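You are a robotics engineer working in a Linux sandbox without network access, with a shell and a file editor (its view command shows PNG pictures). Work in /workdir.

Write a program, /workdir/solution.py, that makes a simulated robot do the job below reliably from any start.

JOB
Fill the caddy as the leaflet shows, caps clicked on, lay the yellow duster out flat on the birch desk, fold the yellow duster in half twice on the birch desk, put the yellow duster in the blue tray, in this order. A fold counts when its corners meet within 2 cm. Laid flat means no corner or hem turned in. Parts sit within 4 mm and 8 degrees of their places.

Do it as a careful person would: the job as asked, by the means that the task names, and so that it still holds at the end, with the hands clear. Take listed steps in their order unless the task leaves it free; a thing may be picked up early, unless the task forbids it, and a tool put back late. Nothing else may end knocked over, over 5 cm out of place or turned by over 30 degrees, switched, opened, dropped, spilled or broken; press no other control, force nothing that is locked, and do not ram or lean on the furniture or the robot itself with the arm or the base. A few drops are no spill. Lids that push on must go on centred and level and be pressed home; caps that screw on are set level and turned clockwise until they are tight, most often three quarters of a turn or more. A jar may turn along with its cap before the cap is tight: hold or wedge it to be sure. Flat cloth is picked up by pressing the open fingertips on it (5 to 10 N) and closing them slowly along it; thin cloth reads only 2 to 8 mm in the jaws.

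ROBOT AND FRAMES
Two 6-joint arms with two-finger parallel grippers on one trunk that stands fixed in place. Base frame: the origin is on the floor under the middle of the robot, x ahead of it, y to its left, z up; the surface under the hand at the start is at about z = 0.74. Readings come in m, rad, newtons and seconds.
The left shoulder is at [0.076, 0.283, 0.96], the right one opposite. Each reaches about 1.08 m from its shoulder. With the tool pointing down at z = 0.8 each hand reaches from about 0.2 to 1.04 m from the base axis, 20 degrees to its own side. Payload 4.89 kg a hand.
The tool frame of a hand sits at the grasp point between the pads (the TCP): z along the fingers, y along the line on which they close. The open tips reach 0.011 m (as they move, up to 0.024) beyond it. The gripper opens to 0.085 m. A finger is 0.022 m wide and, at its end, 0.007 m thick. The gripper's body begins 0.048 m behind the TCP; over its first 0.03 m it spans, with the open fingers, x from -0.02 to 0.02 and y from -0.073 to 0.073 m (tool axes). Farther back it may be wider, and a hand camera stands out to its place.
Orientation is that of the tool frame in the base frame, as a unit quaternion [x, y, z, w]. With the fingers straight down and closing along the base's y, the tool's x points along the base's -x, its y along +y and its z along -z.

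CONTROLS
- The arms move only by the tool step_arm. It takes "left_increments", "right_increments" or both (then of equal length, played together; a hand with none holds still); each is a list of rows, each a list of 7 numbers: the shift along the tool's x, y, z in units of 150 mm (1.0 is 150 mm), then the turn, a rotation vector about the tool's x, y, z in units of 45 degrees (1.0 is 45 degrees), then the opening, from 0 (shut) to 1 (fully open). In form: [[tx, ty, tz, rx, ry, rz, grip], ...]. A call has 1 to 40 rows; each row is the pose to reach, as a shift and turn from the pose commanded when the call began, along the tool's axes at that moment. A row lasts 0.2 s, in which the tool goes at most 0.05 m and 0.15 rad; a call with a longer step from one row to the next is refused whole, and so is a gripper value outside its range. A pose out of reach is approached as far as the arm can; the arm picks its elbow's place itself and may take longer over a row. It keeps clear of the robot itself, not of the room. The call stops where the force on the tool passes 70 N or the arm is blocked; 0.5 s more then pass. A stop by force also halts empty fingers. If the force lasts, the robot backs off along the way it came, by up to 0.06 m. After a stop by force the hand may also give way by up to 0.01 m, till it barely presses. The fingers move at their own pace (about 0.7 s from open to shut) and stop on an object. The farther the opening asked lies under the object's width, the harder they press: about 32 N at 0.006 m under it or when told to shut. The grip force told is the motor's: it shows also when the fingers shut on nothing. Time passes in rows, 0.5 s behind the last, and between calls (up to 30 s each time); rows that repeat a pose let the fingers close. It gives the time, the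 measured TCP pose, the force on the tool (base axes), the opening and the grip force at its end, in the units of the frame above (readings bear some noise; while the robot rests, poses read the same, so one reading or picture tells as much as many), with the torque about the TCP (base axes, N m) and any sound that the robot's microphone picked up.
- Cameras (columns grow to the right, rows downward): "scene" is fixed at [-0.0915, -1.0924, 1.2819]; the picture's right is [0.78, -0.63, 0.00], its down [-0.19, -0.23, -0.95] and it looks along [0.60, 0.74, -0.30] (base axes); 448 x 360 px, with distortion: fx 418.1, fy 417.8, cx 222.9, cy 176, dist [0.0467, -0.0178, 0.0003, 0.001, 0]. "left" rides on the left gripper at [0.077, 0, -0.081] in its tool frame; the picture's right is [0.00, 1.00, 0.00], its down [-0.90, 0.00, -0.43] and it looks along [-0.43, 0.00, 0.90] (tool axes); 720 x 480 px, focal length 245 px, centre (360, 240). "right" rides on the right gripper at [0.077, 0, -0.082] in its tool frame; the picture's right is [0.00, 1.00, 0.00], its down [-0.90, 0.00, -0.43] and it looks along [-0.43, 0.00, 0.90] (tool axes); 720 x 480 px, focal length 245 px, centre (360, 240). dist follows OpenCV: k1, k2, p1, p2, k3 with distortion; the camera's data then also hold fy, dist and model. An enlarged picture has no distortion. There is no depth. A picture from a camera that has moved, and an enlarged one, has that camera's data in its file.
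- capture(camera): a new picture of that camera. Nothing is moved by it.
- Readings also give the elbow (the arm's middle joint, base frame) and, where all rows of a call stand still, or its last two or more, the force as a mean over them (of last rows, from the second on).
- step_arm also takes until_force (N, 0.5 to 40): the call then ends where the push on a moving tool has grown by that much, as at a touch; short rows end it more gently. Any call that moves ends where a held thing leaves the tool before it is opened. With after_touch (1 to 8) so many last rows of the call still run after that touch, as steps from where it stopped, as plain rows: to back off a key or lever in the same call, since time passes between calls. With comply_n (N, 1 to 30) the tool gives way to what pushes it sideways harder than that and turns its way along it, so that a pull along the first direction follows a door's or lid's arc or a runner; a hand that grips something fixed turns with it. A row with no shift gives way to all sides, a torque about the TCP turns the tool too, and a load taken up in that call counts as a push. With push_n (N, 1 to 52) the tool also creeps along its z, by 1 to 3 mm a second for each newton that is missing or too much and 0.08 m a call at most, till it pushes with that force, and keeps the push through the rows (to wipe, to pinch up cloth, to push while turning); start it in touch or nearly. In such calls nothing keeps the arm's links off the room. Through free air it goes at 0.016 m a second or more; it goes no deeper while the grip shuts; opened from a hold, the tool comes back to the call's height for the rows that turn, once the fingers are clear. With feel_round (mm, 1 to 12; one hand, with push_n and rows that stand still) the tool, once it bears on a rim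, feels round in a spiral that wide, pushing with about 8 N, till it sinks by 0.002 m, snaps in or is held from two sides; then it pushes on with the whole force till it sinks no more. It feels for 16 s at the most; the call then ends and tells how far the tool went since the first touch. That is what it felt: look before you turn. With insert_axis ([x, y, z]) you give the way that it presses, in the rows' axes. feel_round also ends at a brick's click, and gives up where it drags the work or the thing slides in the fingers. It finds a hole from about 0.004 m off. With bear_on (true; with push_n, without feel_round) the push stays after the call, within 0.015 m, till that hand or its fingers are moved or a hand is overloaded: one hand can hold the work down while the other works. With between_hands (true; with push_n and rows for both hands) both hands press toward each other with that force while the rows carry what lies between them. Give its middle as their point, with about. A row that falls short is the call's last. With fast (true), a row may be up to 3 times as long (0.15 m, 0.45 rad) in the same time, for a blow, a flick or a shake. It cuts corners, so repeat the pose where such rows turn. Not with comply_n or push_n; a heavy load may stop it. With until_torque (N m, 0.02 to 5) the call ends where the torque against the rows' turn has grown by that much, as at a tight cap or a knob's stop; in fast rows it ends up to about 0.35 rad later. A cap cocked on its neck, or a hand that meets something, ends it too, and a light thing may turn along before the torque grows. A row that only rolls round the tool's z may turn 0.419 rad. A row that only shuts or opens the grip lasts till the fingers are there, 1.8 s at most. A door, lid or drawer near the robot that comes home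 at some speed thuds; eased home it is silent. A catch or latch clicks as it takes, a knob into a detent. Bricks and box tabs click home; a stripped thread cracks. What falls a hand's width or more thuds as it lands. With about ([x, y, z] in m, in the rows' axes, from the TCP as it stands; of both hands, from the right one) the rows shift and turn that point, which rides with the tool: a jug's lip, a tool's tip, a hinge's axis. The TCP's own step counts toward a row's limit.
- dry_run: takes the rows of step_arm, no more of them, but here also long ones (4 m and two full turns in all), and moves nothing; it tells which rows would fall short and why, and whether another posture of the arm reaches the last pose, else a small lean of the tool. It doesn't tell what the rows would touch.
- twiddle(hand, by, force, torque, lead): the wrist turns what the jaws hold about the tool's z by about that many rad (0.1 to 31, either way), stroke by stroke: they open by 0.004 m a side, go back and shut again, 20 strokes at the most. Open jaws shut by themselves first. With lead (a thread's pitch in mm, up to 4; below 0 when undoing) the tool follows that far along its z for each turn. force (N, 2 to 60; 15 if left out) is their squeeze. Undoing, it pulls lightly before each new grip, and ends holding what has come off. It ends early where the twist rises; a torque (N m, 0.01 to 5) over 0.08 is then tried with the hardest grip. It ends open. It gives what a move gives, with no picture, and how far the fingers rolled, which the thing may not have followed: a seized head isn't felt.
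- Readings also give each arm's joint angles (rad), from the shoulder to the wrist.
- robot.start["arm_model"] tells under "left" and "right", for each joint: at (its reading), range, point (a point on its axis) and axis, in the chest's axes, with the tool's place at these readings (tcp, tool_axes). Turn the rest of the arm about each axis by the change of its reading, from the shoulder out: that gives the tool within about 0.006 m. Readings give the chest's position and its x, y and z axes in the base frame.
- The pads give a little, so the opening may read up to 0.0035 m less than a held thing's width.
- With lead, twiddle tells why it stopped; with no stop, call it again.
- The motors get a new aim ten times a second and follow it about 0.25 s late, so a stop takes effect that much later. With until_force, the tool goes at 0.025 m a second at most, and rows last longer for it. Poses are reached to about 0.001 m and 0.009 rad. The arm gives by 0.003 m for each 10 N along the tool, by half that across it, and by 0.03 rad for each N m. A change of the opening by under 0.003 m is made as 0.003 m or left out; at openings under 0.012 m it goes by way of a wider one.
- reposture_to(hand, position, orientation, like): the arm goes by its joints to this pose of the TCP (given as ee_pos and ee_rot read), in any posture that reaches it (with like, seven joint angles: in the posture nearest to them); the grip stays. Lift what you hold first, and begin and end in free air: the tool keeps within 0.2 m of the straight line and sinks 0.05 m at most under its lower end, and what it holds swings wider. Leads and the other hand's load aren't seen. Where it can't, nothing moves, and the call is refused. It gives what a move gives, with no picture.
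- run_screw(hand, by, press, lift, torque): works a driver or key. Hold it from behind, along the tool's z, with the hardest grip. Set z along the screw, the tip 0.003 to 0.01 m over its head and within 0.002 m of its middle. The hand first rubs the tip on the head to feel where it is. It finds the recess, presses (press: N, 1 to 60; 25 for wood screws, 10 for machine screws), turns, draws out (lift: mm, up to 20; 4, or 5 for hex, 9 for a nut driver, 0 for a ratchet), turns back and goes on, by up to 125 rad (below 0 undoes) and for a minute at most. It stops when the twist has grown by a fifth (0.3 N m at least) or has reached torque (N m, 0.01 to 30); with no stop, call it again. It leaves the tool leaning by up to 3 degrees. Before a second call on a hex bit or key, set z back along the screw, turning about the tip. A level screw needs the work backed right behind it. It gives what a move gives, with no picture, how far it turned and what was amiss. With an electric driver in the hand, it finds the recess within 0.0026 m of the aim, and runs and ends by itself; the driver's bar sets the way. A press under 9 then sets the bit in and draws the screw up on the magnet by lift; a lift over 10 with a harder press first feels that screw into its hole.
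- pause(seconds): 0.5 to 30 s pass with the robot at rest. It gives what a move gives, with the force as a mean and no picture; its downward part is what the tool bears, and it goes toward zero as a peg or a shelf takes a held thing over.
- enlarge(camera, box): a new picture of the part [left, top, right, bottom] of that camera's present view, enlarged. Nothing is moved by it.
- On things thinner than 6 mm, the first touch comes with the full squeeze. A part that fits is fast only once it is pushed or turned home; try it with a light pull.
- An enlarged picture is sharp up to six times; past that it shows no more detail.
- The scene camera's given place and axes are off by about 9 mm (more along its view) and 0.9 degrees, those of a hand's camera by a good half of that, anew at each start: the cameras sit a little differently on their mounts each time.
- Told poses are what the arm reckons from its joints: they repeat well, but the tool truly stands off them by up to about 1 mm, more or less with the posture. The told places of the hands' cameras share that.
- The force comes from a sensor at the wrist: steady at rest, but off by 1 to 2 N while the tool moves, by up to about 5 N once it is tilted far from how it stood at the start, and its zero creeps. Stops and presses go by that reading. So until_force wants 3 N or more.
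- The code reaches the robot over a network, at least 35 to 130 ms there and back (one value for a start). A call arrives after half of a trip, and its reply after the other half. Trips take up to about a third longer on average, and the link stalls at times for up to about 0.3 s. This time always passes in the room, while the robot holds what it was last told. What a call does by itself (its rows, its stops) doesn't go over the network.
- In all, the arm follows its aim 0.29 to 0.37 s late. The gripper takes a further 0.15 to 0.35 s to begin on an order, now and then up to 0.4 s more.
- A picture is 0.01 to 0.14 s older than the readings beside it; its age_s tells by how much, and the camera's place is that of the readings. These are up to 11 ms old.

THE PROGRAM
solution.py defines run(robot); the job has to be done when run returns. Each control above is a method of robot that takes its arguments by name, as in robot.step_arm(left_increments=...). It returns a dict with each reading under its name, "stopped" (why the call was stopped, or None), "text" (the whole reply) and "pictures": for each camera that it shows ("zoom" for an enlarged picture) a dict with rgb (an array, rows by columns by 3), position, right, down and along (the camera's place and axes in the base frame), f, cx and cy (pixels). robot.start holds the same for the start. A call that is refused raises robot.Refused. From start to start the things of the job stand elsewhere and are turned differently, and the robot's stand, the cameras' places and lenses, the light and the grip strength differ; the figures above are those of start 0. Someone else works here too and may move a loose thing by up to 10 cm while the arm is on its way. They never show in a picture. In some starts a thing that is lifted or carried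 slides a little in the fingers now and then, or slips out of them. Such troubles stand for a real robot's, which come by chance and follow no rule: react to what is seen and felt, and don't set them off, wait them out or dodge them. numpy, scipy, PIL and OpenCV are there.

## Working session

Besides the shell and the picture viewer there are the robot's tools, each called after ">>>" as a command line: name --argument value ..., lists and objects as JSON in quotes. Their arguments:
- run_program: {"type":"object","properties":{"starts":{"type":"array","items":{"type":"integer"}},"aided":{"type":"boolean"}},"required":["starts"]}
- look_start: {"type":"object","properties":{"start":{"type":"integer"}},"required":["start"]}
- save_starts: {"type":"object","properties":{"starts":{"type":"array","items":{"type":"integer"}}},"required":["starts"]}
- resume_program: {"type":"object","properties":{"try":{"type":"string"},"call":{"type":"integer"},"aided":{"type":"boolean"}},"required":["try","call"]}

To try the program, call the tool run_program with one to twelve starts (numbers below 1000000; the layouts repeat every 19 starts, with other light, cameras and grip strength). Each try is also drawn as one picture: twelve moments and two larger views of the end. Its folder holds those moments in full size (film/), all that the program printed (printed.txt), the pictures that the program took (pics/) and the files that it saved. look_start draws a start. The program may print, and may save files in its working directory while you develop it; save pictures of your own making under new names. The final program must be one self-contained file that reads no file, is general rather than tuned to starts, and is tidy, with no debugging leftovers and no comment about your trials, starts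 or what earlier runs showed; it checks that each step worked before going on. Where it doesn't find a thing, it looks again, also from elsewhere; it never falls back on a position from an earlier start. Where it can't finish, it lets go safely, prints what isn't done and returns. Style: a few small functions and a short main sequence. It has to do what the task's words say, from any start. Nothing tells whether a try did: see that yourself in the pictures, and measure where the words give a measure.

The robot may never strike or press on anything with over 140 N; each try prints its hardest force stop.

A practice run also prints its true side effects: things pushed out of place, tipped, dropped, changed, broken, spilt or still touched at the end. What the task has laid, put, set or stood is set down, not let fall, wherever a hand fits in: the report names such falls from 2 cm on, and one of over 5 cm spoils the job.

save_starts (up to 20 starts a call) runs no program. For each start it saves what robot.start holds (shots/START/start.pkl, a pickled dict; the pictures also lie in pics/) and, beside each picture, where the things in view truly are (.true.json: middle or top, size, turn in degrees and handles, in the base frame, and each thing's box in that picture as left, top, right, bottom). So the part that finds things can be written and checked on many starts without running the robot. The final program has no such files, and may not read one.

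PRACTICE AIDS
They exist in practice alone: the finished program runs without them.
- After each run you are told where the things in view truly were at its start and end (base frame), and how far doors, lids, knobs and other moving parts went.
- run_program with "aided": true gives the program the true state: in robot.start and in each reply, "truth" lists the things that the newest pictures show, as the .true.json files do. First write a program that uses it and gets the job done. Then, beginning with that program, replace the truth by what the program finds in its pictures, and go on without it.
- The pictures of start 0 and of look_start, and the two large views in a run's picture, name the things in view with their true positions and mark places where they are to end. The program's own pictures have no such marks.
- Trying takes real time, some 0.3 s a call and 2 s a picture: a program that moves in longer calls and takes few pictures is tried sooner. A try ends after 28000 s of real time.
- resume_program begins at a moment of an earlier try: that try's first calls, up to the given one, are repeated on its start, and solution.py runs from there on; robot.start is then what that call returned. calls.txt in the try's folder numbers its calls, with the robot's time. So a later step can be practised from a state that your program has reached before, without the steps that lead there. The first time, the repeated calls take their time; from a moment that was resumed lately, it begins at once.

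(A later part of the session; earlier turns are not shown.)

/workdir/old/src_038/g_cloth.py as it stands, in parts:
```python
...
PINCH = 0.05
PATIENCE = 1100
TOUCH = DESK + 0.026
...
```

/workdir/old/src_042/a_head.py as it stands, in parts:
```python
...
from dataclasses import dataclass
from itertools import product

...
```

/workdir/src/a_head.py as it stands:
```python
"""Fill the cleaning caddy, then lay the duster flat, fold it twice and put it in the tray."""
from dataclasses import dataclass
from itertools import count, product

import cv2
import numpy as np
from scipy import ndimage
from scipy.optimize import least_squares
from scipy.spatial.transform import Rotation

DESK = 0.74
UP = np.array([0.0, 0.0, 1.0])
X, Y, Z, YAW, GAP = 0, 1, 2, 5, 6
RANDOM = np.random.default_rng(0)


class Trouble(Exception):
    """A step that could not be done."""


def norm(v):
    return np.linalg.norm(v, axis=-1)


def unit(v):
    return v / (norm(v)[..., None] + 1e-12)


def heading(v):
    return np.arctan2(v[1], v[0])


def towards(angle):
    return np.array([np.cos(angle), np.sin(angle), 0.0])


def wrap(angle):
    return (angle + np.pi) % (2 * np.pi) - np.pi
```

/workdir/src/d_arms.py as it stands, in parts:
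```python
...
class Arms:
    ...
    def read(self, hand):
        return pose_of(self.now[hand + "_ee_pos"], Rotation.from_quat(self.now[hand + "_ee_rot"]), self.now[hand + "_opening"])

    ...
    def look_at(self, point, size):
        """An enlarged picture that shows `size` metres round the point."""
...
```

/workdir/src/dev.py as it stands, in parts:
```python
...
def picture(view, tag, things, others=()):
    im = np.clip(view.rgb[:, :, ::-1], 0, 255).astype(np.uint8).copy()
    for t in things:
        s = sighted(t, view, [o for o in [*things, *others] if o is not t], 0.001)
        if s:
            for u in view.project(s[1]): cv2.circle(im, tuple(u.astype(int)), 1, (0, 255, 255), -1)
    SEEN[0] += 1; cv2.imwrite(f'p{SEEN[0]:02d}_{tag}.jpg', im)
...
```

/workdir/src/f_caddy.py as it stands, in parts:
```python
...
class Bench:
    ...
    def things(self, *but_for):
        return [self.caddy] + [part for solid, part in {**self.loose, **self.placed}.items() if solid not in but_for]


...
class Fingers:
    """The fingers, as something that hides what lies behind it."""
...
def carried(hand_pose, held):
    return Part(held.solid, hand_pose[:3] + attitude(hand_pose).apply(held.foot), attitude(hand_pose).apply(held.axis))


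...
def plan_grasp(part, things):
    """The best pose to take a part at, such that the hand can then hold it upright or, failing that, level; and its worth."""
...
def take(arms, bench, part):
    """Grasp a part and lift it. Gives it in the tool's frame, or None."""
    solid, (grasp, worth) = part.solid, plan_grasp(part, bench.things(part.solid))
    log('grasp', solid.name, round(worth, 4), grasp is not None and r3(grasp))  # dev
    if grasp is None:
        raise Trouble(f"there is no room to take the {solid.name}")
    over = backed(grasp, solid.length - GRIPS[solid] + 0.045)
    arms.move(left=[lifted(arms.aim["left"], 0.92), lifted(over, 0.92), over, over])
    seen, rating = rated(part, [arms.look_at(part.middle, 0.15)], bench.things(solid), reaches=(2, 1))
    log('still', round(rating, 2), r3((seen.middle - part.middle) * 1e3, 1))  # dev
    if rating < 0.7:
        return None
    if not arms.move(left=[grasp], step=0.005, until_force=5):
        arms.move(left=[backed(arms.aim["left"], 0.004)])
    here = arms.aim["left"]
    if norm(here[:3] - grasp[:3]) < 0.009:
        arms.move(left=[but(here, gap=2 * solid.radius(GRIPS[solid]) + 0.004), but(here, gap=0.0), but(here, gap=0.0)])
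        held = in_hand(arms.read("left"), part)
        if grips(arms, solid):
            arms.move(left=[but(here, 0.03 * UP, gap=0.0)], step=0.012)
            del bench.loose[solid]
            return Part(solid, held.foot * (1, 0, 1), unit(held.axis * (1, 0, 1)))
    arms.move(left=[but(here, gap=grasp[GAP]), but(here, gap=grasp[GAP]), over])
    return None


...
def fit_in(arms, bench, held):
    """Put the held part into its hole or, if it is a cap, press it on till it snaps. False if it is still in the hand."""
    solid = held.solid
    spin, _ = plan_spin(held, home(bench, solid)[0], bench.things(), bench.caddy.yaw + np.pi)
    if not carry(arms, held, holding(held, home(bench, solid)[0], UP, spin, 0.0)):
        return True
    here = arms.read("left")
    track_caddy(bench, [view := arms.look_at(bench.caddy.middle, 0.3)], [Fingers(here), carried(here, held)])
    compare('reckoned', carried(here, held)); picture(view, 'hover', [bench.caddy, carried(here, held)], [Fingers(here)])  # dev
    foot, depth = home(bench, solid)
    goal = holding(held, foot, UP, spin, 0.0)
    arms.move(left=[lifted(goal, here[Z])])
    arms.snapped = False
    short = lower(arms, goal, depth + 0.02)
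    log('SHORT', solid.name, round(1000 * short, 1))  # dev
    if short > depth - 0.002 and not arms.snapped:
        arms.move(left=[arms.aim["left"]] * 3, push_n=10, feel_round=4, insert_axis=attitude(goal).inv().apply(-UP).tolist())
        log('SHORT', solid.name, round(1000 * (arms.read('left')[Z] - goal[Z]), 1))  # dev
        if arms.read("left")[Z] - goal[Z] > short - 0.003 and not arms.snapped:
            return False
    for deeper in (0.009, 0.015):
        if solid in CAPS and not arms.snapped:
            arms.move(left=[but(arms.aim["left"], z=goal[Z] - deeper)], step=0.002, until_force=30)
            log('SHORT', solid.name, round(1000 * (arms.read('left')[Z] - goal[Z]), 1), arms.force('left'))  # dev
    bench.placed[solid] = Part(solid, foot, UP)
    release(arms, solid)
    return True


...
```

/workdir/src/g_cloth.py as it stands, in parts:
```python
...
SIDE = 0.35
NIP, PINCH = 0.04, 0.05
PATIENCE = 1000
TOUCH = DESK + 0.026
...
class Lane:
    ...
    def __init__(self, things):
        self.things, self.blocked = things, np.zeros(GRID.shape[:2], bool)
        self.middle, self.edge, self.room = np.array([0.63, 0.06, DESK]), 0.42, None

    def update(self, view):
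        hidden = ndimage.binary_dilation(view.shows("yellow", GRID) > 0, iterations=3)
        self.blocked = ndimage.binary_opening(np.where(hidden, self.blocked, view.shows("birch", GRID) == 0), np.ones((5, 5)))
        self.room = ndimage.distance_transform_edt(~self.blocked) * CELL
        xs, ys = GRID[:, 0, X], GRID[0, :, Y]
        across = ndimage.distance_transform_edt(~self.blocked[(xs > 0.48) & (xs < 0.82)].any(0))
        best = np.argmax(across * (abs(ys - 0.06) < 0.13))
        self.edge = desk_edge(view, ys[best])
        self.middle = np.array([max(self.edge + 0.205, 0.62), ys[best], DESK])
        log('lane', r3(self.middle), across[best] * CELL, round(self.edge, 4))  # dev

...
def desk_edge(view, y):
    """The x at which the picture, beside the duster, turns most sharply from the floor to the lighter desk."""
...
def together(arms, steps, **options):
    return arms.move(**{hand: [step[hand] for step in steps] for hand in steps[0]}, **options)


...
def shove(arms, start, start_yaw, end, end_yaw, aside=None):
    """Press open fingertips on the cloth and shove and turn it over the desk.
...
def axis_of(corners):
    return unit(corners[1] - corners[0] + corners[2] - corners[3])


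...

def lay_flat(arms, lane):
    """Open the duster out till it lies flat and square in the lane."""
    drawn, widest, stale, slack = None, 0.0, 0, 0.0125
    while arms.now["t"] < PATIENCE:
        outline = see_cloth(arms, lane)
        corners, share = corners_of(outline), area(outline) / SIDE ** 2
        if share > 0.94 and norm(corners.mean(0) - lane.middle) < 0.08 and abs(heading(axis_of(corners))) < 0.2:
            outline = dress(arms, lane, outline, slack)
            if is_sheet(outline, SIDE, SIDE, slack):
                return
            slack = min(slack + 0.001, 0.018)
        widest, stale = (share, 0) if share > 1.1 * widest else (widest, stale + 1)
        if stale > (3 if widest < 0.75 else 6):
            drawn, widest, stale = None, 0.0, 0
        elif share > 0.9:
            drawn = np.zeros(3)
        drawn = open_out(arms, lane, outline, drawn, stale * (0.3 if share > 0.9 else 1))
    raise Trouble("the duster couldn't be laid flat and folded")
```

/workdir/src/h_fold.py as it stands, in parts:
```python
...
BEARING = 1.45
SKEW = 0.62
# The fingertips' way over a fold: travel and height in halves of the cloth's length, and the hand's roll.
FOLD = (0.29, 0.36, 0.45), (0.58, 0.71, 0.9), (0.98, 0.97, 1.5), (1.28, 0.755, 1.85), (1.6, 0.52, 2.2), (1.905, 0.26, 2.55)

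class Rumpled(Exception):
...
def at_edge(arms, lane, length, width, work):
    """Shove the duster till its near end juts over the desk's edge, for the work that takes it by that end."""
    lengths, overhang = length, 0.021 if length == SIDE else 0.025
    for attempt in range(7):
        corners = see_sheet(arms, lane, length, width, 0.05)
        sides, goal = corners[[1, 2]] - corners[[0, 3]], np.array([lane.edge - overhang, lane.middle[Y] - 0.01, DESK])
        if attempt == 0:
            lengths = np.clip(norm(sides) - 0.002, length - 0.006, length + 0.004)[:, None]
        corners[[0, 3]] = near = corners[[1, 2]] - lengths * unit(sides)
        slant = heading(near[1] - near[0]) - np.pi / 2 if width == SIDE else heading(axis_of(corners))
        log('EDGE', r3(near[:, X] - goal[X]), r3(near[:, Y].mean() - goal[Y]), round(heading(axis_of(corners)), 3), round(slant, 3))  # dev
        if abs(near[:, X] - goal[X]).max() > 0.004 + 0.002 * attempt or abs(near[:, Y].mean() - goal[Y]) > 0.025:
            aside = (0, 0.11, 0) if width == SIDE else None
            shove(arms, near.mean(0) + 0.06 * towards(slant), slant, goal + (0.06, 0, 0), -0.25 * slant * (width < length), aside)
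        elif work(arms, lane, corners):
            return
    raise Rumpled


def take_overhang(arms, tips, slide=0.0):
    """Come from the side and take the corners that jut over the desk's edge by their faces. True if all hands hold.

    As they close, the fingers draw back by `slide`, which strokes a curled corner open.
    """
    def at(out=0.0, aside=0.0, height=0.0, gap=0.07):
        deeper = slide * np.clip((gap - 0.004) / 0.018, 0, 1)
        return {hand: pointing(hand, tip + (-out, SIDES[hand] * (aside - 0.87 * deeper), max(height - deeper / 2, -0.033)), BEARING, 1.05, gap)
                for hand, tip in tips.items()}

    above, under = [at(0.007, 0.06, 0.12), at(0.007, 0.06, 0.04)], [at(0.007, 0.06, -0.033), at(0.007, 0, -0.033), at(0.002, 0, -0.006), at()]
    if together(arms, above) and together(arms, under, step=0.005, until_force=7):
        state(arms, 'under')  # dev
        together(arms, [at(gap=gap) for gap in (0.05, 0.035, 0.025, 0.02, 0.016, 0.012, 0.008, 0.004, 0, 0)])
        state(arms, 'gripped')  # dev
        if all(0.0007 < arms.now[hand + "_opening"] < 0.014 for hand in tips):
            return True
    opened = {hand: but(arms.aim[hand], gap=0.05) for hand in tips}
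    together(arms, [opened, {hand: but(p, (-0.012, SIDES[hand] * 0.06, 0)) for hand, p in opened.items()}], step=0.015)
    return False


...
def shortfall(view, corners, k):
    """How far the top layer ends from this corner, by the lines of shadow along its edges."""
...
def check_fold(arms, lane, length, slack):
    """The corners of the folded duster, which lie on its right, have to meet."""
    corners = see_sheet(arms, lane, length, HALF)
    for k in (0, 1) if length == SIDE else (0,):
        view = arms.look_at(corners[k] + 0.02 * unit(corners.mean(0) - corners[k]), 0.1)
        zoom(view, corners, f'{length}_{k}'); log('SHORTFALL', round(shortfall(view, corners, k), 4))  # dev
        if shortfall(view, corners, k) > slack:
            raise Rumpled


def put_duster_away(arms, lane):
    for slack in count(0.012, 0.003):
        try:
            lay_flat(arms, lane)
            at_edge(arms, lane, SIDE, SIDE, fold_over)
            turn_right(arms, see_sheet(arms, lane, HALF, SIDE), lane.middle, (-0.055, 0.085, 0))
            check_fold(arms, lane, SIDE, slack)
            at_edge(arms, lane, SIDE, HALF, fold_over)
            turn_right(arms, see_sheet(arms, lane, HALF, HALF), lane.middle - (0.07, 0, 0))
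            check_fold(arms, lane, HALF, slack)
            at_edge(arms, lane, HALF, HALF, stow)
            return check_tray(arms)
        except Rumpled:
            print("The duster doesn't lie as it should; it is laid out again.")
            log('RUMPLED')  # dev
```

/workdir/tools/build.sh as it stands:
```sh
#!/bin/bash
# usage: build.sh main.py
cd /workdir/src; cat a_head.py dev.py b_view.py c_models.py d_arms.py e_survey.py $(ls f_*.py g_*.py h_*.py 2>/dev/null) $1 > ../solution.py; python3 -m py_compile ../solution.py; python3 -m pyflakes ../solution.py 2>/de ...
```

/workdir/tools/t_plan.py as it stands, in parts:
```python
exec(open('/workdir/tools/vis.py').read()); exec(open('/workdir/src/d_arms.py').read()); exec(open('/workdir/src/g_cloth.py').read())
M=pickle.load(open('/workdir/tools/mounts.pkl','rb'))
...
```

```bash
cd /workdir; python3 - <<'EOF'
import re
def sub(path, old, new):
    s = open(path).read(); assert s.count(old) == 1, (path, old, s.count(old)); open(path, 'w').write(s.replace(old, new))
h, g, f = 'src/h_fold.py', 'src/g_cloth.py', 'src/f_caddy.py'
sub(h, """    if together(arms, above) and together(arms, under, step=0.005, until_force=7):
""", """    if together(arms, above):
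        together(arms, under, step=0.005, until_force=7)
    if all(norm((arms.aim[hand] - p)[:3]) < 0.006 for hand, p in at().items()):
""")
sub(h, """        elif work(arms, lane, corners):
            return
""", """        elif work(arms, lane, corners):
            return
        else:
            lane.margin = min(lane.margin + 0.002, 0.004)
""")
sub(g, "self.middle, self.edge, self.room = np.array([0.63, 0.06, DESK]), 0.42, None", "self.middle, self.edge, self.margin, self.room = np.array([0.63, 0.06, DESK]), 0.42, 0.0, None")
sub(g, "self.edge = desk_edge(view, ys[best])", "self.edge = desk_edge(view, ys[best]) - self.margin")
sub(g, """def lay_flat(arms, lane):
    \"\"\"Open the duster out till it lies flat and square in the lane.\"\"\"
    drawn, widest, stale, slack = None, 0.0, 0, 0.0125
""", """def lay_flat(arms, lane, drawn):
    \"\"\"Open the duster out till it lies flat and square in the lane. A corner is looked for at the end it was `drawn` from.\"\"\"
    widest, stale, slack = 0.0, 0, 0.0125
""")
sub(h, "SKEW = 0.62\n", "SKEW = 0.62\nASTRIDE = (-0.055, 0.085, 0)\n")
sub(h, """have to meet.\"\"\"""", """have to meet. If not, they are turned to the far side again.\"\"\"""")
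sub(h, """        if shortfall(view, corners, k) > slack:
""", """        if shortfall(view, corners, k) > slack:
            if length == SIDE:
                shove(arms, corners.mean(0), heading(axis_of(corners)) - np.pi / 2, lane.middle, 0.0, ASTRIDE)
""")
sub(h, """    for slack in count(0.012, 0.003):
        try:
            lay_flat(arms, lane)
""", """    drawn, slack = None, 0.012
    while True:
        try:
            lay_flat(arms, lane, drawn)
""")
sub(h, "lane.middle, (-0.055, 0.085, 0))", "lane.middle, ASTRIDE)")
sub(h, """it is laid out again.")
""", """it is laid out again.")
            drawn, slack = towards(np.pi), slack + 0.002
""")
sub('src/a_head.py', "from itertools import count, product", "from itertools import product")
sub(f, "[view := arms.look_at(bench.caddy.middle, 0.3)]", "[arms.look_at(bench.caddy.middle, 0.3)]")
sub(f, "; picture(view, 'hover', [bench.caddy, carried(here, held)], [Fingers(here)])", "")
sub(f, "solid, (grasp, worth) = part.solid, plan_grasp(part, bench.things(part.solid))", "solid, grasp = part.solid, plan_grasp(part, bench.things(part.solid))[0]")
sub(f, "solid.name, round(worth, 4), grasp is", "solid.name, grasp is")
sub(g, "PATIENCE = 1000", "PATIENCE = 1100")
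EOF
grep -n "count(" src/[a-h]_*.py; cat tools/smoke.py; cat src/c_models.py
```

```text
exec(open('/workdir/tools/off.py').read())
import collections
class Fake:
    def __init__(s):
        s.P={'left':(np.array([.5,.3,1.1]),FINGERS_DOWN),'right':(np.array([.5,-.3,1.1]),FINGERS_DOWN)}; s.g={'left':.085,'right':.085}; s.t=0; s.start=s.reply()
    def reply(s):
        r={'t':s.t,'stopped':None,'text':''}
        for h,(p,R) in s.P.items(): r.update({h+'_ee_pos':p.tolist(),h+'_ee_rot':R.as_quat().tolist(),h+'_opening':max(s.g[h],.002),h+'_contact_force':[0,0,0],h+'_grasp_force':0})
        return r
    def step_arm(s,**k):
        for h in SIDES:
            if h+'_increments' in k:
                rows=np.array(k[h+'_increments']); assert 1<=len(rows)<=40
                d=np.diff(np.vstack([np.zeros(3),rows[:,:3]*.15]),axis=0); assert norm(d).max()<=.0501,norm(d).max()
                Rs=Rotation.from_rotvec(np.vstack([np.zeros(3),rows[:,3:6]*np.pi/4])); assert (Rs[:-1].inv()*Rs[1:]).magnitude().max()<=.1501
                p,R=s.P[h]; s.P[h]=(p+R.apply(rows[-1,:3]*.15),R*Rs[-1]); s.g[h]=rows[-1,6]*.085; n=len(rows)
        s.t+=.2*n+.5; return s.reply()
kinds=collections.Counter(); said=[]
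def log(*a):
    if a[0].startswith('  pair'): said.append(a[2] if len(a)>2 and a[0]=='  pair' else 'trail')
def state(*a): pass
def gaps(*a): pass
if __name__=='__main__':
  for c in load(sys.argv[1:])[::12]:
    if not os.path.exists(f"{c['dir']}/o{c['k']}.pkl"): continue
    lane,o,v=scene(c); arms=Arms(Fake()); see_cloth=lambda a,l:o; said.clear()
    open_out(arms,lane,o,towards(0),0); kinds[tuple(said)]+=1
  print(kinds)
  sq=lambda a,b,x0:np.array([[x0,.06-b/2,DESK],[x0+a,.06-b/2,DESK],[x0+a,.06+b/2,DESK],[x0,.06+b/2,DESK]])
  arms=Arms(Fake()); print(fold_over(arms,lane,sq(.35,.35,lane.edge-.021)),arms.now["t"])
  def log(*a): print(*a)
  side_look=lambda *a:None
  import pickle
  for f in ('041_start19/o0','041_start19/o8','041_start19/o11','041_start19/o21'):
    o=pickle.load(open(f'/workdir/runs/{f}.pkl','rb'))[0]; see_cloth=lambda a,l:o
    lane.room[:]=1; lane.things=[]; arms=Arms(Fake()); dress(arms,lane,o,0.009); print('t',arms.now['t'])
  turn_right(arms,sq(.175,.35,.55),lane.middle,(-0.055,0.085,0)); print(arms.aim,arms.now['t'])
  turn_right(arms,sq(.175,.175,.55),lane.middle); print(arms.aim,arms.now['t'])
  see_sheet=lambda *a:sq(.35,.35,.45)
  try: at_edge(arms,lane,SIDE,SIDE,fold_over)
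  except Rumpled: print('ok')
# ---------------------------------------------------------------- the things, and finding them

class Solid:
    """A round part. Its profile lists (height, radius, colour above) in mm from the foot up."""

    def __init__(self, name, key, profile):
        self.name, self.key = name, key
        self.heights, self.radii = np.array([ring[:2] for ring in profile]).T / 1000
        self.paints = [ring[2] for ring in profile]
        self.length = self.heights[-1]
        corners = np.vstack([(0, 0), np.c_[self.heights, self.radii], (self.length, 0)])
        patches = []
        for paint, low, high in zip([self.paints[0], *self.paints[:-1], self.paints[-2]], corners, corners[1:]):
            count = int(norm(high - low) / 0.007) + 1
            for height, radius in low + np.outer((np.arange(count) + 0.5) / count, high - low):
                turns = np.linspace(0, 2 * np.pi, int(radius * 700) + 3, endpoint=False) + height * 99
                rise, flare = (high - low) * radius * 2 * np.pi / count / len(turns)
                patches += [(towards(a) * radius + UP * height, towards(a) * rise - UP * flare, paint) for a in turns]
        self.spots, self.facings, self.spot_paints = map(np.array, zip(*patches))

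    def skin(self, feet, axes, grown=0.0):
        """For each place: points all over the surface, their outward area vectors and their colours."""
        side = unit(np.cross(axes, [0.9, 0.43, 0.07]))
        frames = np.stack([side, np.cross(axes, side), axes], 1)
        return feet[:, None] + (self.spots + unit(self.facings) * grown) @ frames, self.facings @ frames, self.spot_paints

    def radius(self, height):
        return np.interp(height, self.heights, self.radii, left=-1, right=-1)


@dataclass
class Part:
    solid: Solid
    foot: np.ndarray
    axis: np.ndarray

    @property
    def tilt(self):
        return np.arccos(np.clip(self.axis[2], -1, 1))

    @property
    def middle(self):
        return self.at(self.solid.length / 2)

    def at(self, height):
        return self.foot + np.multiply.outer(height, self.axis)

    def nudged(self, change):
        """Shifted by change[:3] and turned about its middle by the rotation vector change[3:]."""
        axis = Rotation.from_rotvec(change[3:]).apply(self.axis)
        return Part(self.solid, self.middle + change[:3] - axis * self.solid.length / 2, axis)

    def hull(self, grown=0.0):
        return self.solid.skin(self.foot[None], self.axis[None], grown)[0][0]

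    def holds(self, points):
        height = (points - self.foot) @ self.axis
        return norm(points - self.at(height)) < self.solid.radius(height) - 0.0003

    def distance(self, points):
        height = (points - self.foot) @ self.axis
        levels = np.linspace(0, self.solid.length, 24)
        beside = np.maximum(norm(points - self.at(height))[:, None] - self.solid.radius(levels), 0)
        return np.hypot(beside, height[:, None] - levels).min(1)

    def outline(self, eye):
        """Points on its rims and flanks with their directions, in 3D."""
        solid, rise = self.solid, (eye - self.foot) @ self.axis
        front = unit(eye - self.at(rise))
        side, away = np.cross(self.axis, front), norm(eye - self.at(rise))
        spokes = lambda turn: np.outer(np.cos(turn), front) + np.outer(np.sin(turn), side)
        slopes = np.r_[1e3, np.diff(solid.radii) / np.diff(solid.heights), -1e3]
        grazing = lambda level, slope: (solid.radius(level) + slope * (rise - level)) / max(away, 1e-6)
        points, directions = [], []
        for k, (height, radius) in enumerate(zip(solid.heights, solid.radii)):
            turn = np.linspace(0, 2 * np.pi, int(radius * 2000) + 4, endpoint=False)
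            if solid.paints[k] == solid.paints[k - 1]:
                turn = turn[(np.cos(turn) > grazing(height, slopes[k])) != (np.cos(turn) > grazing(height, slopes[k + 1]))]
            points.append(self.at(height) + radius * spokes(turn))
            directions.append(spokes(turn + np.pi / 2))
            levels = np.arange(solid.heights[k - 1] + 0.001, height - 0.0005, 0.002)
            levels = levels[abs(grazing(levels, slopes[k])) < 1]
            for sign in (-1, 1):
                out = spokes(sign * np.arccos(grazing(levels, slopes[k])))
                points.append(self.at(levels) + solid.radius(levels)[:, None] * out)
                directions.append(self.axis + slopes[k] * out)
        return np.vstack(points), np.vstack(directions)


MISTER = Solid("mister bottle", "blue", [
    (0, 18.4, None), (36, 18.5, "blue"), (72.5, 18.5, "white"), (77, 18.4, "white"), (82, 15, "white"), (82.1, 10, "white"),
    (94, 10, "white"), (94.1, 6, "white"), (106, 6, None)])
TUBE = Solid("swab tube", "green", [
    (0, 13.4, None), (37.5, 13.5, "green"), (68, 13.5, None), (72, 13.4, "white"), (72.1, 11.5, "white"), (81, 11.5, "white"),
    (81.1, 8.5, None), (89, 8, None)])
BRUSH = Solid("brush", "brown", [
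    (0, 6.8, None), (24, 6.8, "brown"), (68, 6.8, None), (81, 6.8, "dark"), (103, 9, "dark"), (112, 7, None)])
BLOWER = Solid("air blower", "red", [
    (0, 15, "dark"), (28, 15, "red"), (38, 21, "red"), (55, 23.5, "red"), (72, 19.5, "red"), (86, 8, "dark"), (86.1, 6, "dark"),
    (118, 2, None)])
BLUE_CAP = Solid("mister cap", "blue", [(0, 13, "blue"), (28, 13, None)])
GREEN_CAP = Solid("tube cap", "green", [(0, 14.5, "green"), (22, 14.5, None)])
CAPS = BLUE_CAP, GREEN_CAP
SOLIDS = MISTER, TUBE, BRUSH, BLOWER, *CAPS

CADDY_HALF, CADDY_TOP = np.array([0.098, 0.0298]), DESK + 0.034
ON_DESK = (0.02, 0.02, 0, 0, 0, 0.2)
HOLES = {MISTER: (-0.066, 0.020), TUBE: (-0.014, 0.015), BRUSH: (0.026, 0.00825), BLOWER: (0.070, 0.017)}


@dataclass
class Caddy:
    middle: np.ndarray
    yaw: float

    def at(self, along, across=0.0):
        return self.middle + np.multiply.outer(along, towards(self.yaw)) + np.multiply.outer(across, towards(self.yaw + np.pi / 2))

    def nudged(self, change):
        return Caddy(self.middle + change[:3], self.yaw + change[5])

    def hull(self, grown=0.0):
        top = self.at((CADDY_HALF[0] + grown) * np.array([1, 1, -1, -1]), (CADDY_HALF[1] + grown) * np.array([1, -1, 1, -1]))
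        return np.vstack([top, top - UP * (CADDY_TOP - DESK)])

    def beyond(self, points):
        """How far the points lie beyond its ends, its sides and its top."""
        offset = (points - self.middle) @ np.array([towards(self.yaw), towards(self.yaw + np.pi / 2), UP]).T
        return np.concatenate([abs(offset[..., :2]) - CADDY_HALF, offset[..., 2:]], -1)

    def holds(self, points):
        return (self.beyond(points) < (0, 0, -0.0005)).all(-1)

    def distance(self, points):
        return norm(np.maximum(self.beyond(points), 0))

    def outline(self, eye):
        long, short, turn = np.linspace(-0.95, 0.95, 30), np.linspace(-0.85, 0.85, 12), np.linspace(0, 6.02, 24)
        lines = [lambda t, s=s: self.at((long + t) * CADDY_HALF[0], s * CADDY_HALF[1]) for s in (-1, 1)]
        lines += [lambda t, s=s: self.at(s * CADDY_HALF[0], (short + t) * CADDY_HALF[1]) for s in (-1, 1)]
        lines += [lambda t, x=x, r=r: self.at(x + r * np.cos(turn + t), r * np.sin(turn + t)) for x, r in HOLES.values()]
        points, further = (np.vstack([line(t) for line in lines]) for t in (0, 0.01))
        return points, unit(further - points)


def sighted(thing, view, others, reach):
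    """The thing's unhidden outline points, each with the edge found for it in the view."""
    points, directions = thing.outline(view.eye)
    rays = points[:, None] + unit(view.eye - points)[:, None] * np.geomspace(0.001, 0.12, 32)[:, None]
    pixels = view.project(points)
    clear = ~np.any([o.holds(rays).any(1) for o in (thing, *others)], axis=0)
    clear &= ((pixels > 0) & (pixels < view.rgb.shape[1::-1])).all(1)
    if not clear.any():
        return None
    points, pixels = points[clear], pixels[clear]
    normals = unit(view.project(points + directions[clear] * 1e-4) - pixels) @ [[0, 1], [-1, 0]]
    span = max(reach * view.f / ((points.mean(0) - view.eye) @ view.axes[2]), 2.5)
    found, clarity = view.edges(pixels, normals, span)
    return view, points, found, normals * 4 / span, clarity


def refine(thing, views, others=(), slack=(0.01,) * 3 + (0.2,) * 3, reaches=(4, 4, 3, 2, 1.5, 1)):
    """Fit the thing's outline to the edges in the views. Gives it with the share of the outline that was met."""
    slack, so_far = np.array(slack), np.zeros(6)
    for reach in np.array(reaches) / 1000:
        sights = [s for view in views if (s := sighted(thing, view, others, reach))]
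        if not sights:
            return thing, 0.0
        pivot = thing.middle

        def misfit(step):
            shift, turn = (step * slack)[:3], Rotation.from_rotvec((step * slack)[3:])
            gaps = [((view.project(pivot + shift + turn.apply(points - pivot)) - found) * normals).sum(1) * clarity
                    for view, points, found, normals, clarity in sights]
            return np.concatenate(gaps + [so_far + step])

        step = least_squares(misfit, np.zeros(6), loss="cauchy", max_nfev=8).x
        clarity = np.concatenate([sight[4] for sight in sights])
        met = clarity * (abs(misfit(step)[:-6]) < 1.5 * clarity)
        thing, so_far = thing.nudged(step * slack), so_far + step
    return thing, met.mean()


def climb(score, guesses, spread):
    """The best of the guesses after some rounds of keeping the good ones and scattering about them."""
    for shrink in (1, 1, 0.7, 0.5, 0.35, 0.2):
        best = guesses[np.argsort(-score(guesses))[:25]]
        guesses = np.vstack([best, np.repeat(best, 24, 0) + RANDOM.normal(size=(600, len(spread))) * spread * shrink])
    return guesses[score(guesses).argmax()]


def coloured_spots(views, colour, low, high):
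    """Places within the left hand's reach that pixels of this colour may lie at."""
    spots = []
    for view in views:
        pixels = np.argwhere(view.mask(colour)[::2, ::2] == 1)[:, ::-1] * 2.0
        spots.append(view.on_plane(pixels, RANDOM.uniform(low, high, len(pixels))))
    spots = np.vstack(spots)
    spots = spots[(spots[:, 0] > 0.35) & (spots[:, 0] < 0.93) & (spots[:, 1] > -0.02) & (spots[:, 1] < 0.8)]
    return RANDOM.choice(spots, 2500) if len(spots) else None


def find_caddy(view, slack, others=()):
    """Search a view for the caddy. Its holes tell its ends apart."""
    inner = np.array([(x, y) for x in np.linspace(-0.094, 0.094, 12) for y in (-0.026, 0, 0.026)])
    outer = np.array([(x, y) for x in np.linspace(-0.09, 0.09, 8) for y in (-0.036, 0.036)] + [(-0.104, 0), (0.104, 0)] * 3)

    def score(guesses):
        cos, sin = np.cos(guesses[:, 2:]), np.sin(guesses[:, 2:])
        grid = lambda p: np.dstack([guesses[:, :1] + cos * p[:, 0] - sin * p[:, 1], guesses[:, 1:2] + sin * p[:, 0] + cos * p[:, 1],
                                    np.full((len(guesses), len(p)), CADDY_TOP)])
        return ((view.shows("dark", grid(inner)) - view.shows("birch", grid(inner))).mean(1)
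                + view.shows("birch", grid(outer)).mean(1))

    spots = coloured_spots([view], "dark", CADDY_TOP, CADDY_TOP)
    if spots is None:
        return None
    guess = climb(score, np.c_[spots[:, :2], RANDOM.uniform(0, np.pi, len(spots))], np.array([0.006, 0.006, 0.08]))
    fits = [refine(Caddy(np.r_[guess[:2], CADDY_TOP], yaw), [view], others, slack, (12, 10, 8, 6, 4, 3, 2, 1.2))
            for yaw in (guess[2], guess[2] - np.pi)]
    log('caddy', [round(f[1], 2) for f in fits])  # dev
    caddy, met = max(fits, key=lambda fit: fit[1])
    return caddy if met > 0.6 else None


def calibrate(views):
    """Find the camera's mount error from several views of the caddy. Gives the caddy, or None if they disagree."""
    found = [(view, caddy) for view in views if (caddy := find_caddy(view, (0.02, 0.02, 0.02, 0, 0, 0.2)))]
    if len(found) < 3:
        return None
    seen, first = [(view, view.project(caddy.hull()[:4])) for view, caddy in found], found[0][1]

    def misfit(guess):
        View.mount, points = guess[:6], Caddy(np.r_[guess[6:8], CADDY_TOP], guess[8]).hull()[:4]
        gaps = [(view.project(points) - pixels).ravel() / view.f / 0.001 for view, pixels in seen]
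        return np.concatenate(gaps + [guess[:6] / (0.005, 0.005, 0.008, 0.008, 0.008, 0.008)])

    guess = least_squares(misfit, np.r_[View.mount, first.middle[:2], first.yaw], loss="soft_l1", x_scale=0.01).x
    log('calibrate', len(found), np.round(guess * 1e3, 1), np.round(np.percentile(abs(misfit(guess)), [50, 90, 100]), 2))  # dev
    if np.percentile(abs(misfit(guess)), 90) > 3:
        View.mount = np.zeros(6)
        return None
    return Caddy(np.r_[guess[6:8], CADDY_TOP], guess[8])


def likeness(solid, feet, axes, views):
    """For each place, from -1 to 1: how far the solid's seen surface has the right colours, and its surroundings others."""
    points, facings, paints = solid.skin(feet, axes)
    total, seen = 0, 0
    for view in views:
        areas = np.maximum(facings @ unit(view.eye - feet)[..., None], 0)[..., 0]
        side = unit(np.cross(axes, view.eye - feet))[:, None]
        for paint in sorted({*paints} - {None}):
            here = paints == paint
            area, levels = areas[:, here] * (2 if paint == solid.key else 1), np.unique(solid.spots[here, 2].round(2))
            spine, reach = feet[:, None] + axes[:, None] * levels[:, None], side * (solid.radii.max() + 0.005)
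            spill = np.mean([view.shows(paint, spine + k * reach) for k in (-1, 1)], axis=(0, 2))
            total += (area * (2 * view.shows(paint, points[:, here]) - 1 - spill[:, None])).sum(1)
            seen += area.sum(1)
    return total / seen


def find_part(solid, views, others, expected=None):
    """Search the views for a part that rests on the desk or the board in any attitude, and fit it."""
    key = solid.paints.index(solid.key)
    key_level = solid.heights[key:key + 2].mean()

    def placed(guesses):
        axes = Rotation.from_rotvec(np.c_[guesses[:, 2:], np.zeros(len(guesses))]).apply(UP)
        depth = (solid.radii * norm(axes[:, :2])[:, None] - (solid.heights - key_level) * axes[:, 2:]).max(1)
        return np.c_[guesses[:, :2], DESK + 0.003 + depth] - axes * key_level, axes

    spots = coloured_spots(views, solid.key, DESK + 0.01, DESK + 0.01 + key_level)
    if spots is None:
        return None
    starts = []
    for most in (0.0, 0.5, 1.7):
        guesses = np.c_[spots[:, :2], RANDOM.uniform(-most, most, (len(spots), 2))]
        starts.append(climb(lambda g: likeness(solid, *placed(g), views), guesses, np.array([0.004, 0.004, 0.1 * most, 0.1 * most])))
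    lying = [towards(angle)[:2] * np.pi / 2 for angle in np.arange(0, 3, 0.52)] if solid in CAPS else [-starts[-1][2:]]
    starts += [np.r_[starts[-1][:2], tipped] for tipped in lying]
    parts = [Part(solid, foot, axis) for foot, axis in zip(*placed(np.array(starts)))] + [expected] * bool(expected)
    fits = [rated(part, views, others) for part in parts]
    part, rating = max(fits, key=lambda fit: fit[1])
    log('find', solid.name, [(round(f[1], 2), round(np.degrees(f[0].tilt))) for f in fits])  # dev
    if rating < 0.8:
        return None
    return mouth_down(part, views) if solid in CAPS else part


def rated(part, views, others, **options):
    """The part fitted to the views, and how well its outline and its colours then agree with them (2 at best)."""
    part, met = refine(part, views, others, **options)
    return part, met + likeness(part.solid, part.foot[None], part.axis[None], views)[0]


def mouth_down(cap, views):
    """The cap with its foot at its open end, which looks darker than the closed one."""
    def brightness(cap):
        view = max(views, key=lambda view: unit(cap.foot - view.eye) @ cap.axis)
        (points,), (facings,), _ = cap.solid.skin(cap.foot[None], cap.axis[None])
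        facings, sight = unit(facings), unit(view.eye - cap.foot)
        end, side = norm(points - cap.foot) < 0.008, (abs(facings @ cap.axis) < 0.1) & (facings @ sight > 0.1)
        if -sight @ cap.axis < 0.15 or not side.any():
            return 0.65
        return view.colours_at(points[end]).mean() / view.colours_at(points[side]).mean() / (0.85 - 0.6 * cap.axis[Z])

    log('mouth', r3([brightness(cap), brightness(Part(cap.solid, cap.at(cap.solid.length), -cap.axis))], 2))  # dev
    return min(cap, Part(cap.solid, cap.at(cap.solid.length), -cap.axis), key=brightness)
```

```bash
cd /workdir; bash tools/build.sh z_main.py; timeout 200 python3 tools/smoke.py 038 2>&1 | tail -8 | cut -c1-200; grep -n "PATIENCE" solution.py; rm -rf old/src_044; cp -r src old/src_044
```

```text
  #0 t=118.29999999999991 re=1 r n=4 aim=[0.512, -0.05, 0.89, 0.0, 0.0, 0.0, 0.085] d=[0.0, 0.0, 0.0] F=[0, 0, 0] op=0.085 gf=0 [''] 
  #0 t=119.59999999999991 re=1 l n=4 aim=[0.512, 0.17, 0.795, 0.0, 0.0, 0.0, 0.085] d=[0.0, 0.0, 0.0] F=[0, 0, 0] op=0.085 gf=0 [''] 
  #0 t=119.59999999999991 re=1 r n=4 aim=[0.512, -0.05, 0.795, 0.0, 0.0, 0.0, 0.085] d=[0.0, 0.0, 0.0] F=[0, 0, 0] op=0.085 gf=0 [''] 
  #0 t=121.8999999999999 re=1 l n=9 aim=[0.512, 0.17, 0.751, 0.0, 0.0, 0.0, 0.085] d=[0.0, 0.0, 0.0] F=[0, 0, 0] op=0.085 gf=0 [''] 
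  #0 t=121.8999999999999 re=1 r n=9 aim=[0.512, -0.05, 0.751, 0.0, 0.0, 0.0, 0.085] d=[0.0, 0.0, 0.0] F=[0, 0, 0] op=0.085 gf=0 [''] 
  #0 t=123.9999999999999 re=1 l n=8 aim=[0.439, 0.17, 0.751, 0.0, 0.0, 0.0, 0.085] d=[0.0, 0.0, 0.0] F=[0, 0, 0] op=0.085 gf=0 [''] 
  #0 t=123.9999999999999 re=1 r n=8 aim=[0.439, -0.05, 0.751, 0.0, 0.0, 0.0, 0.085] d=[0.0, 0.0, 0.0] F=[0, 0, 0] op=0.085 gf=0 [''] 
ok
984:PATIENCE = 1100
1432:    while arms.now["t"] < PATIENCE:
```

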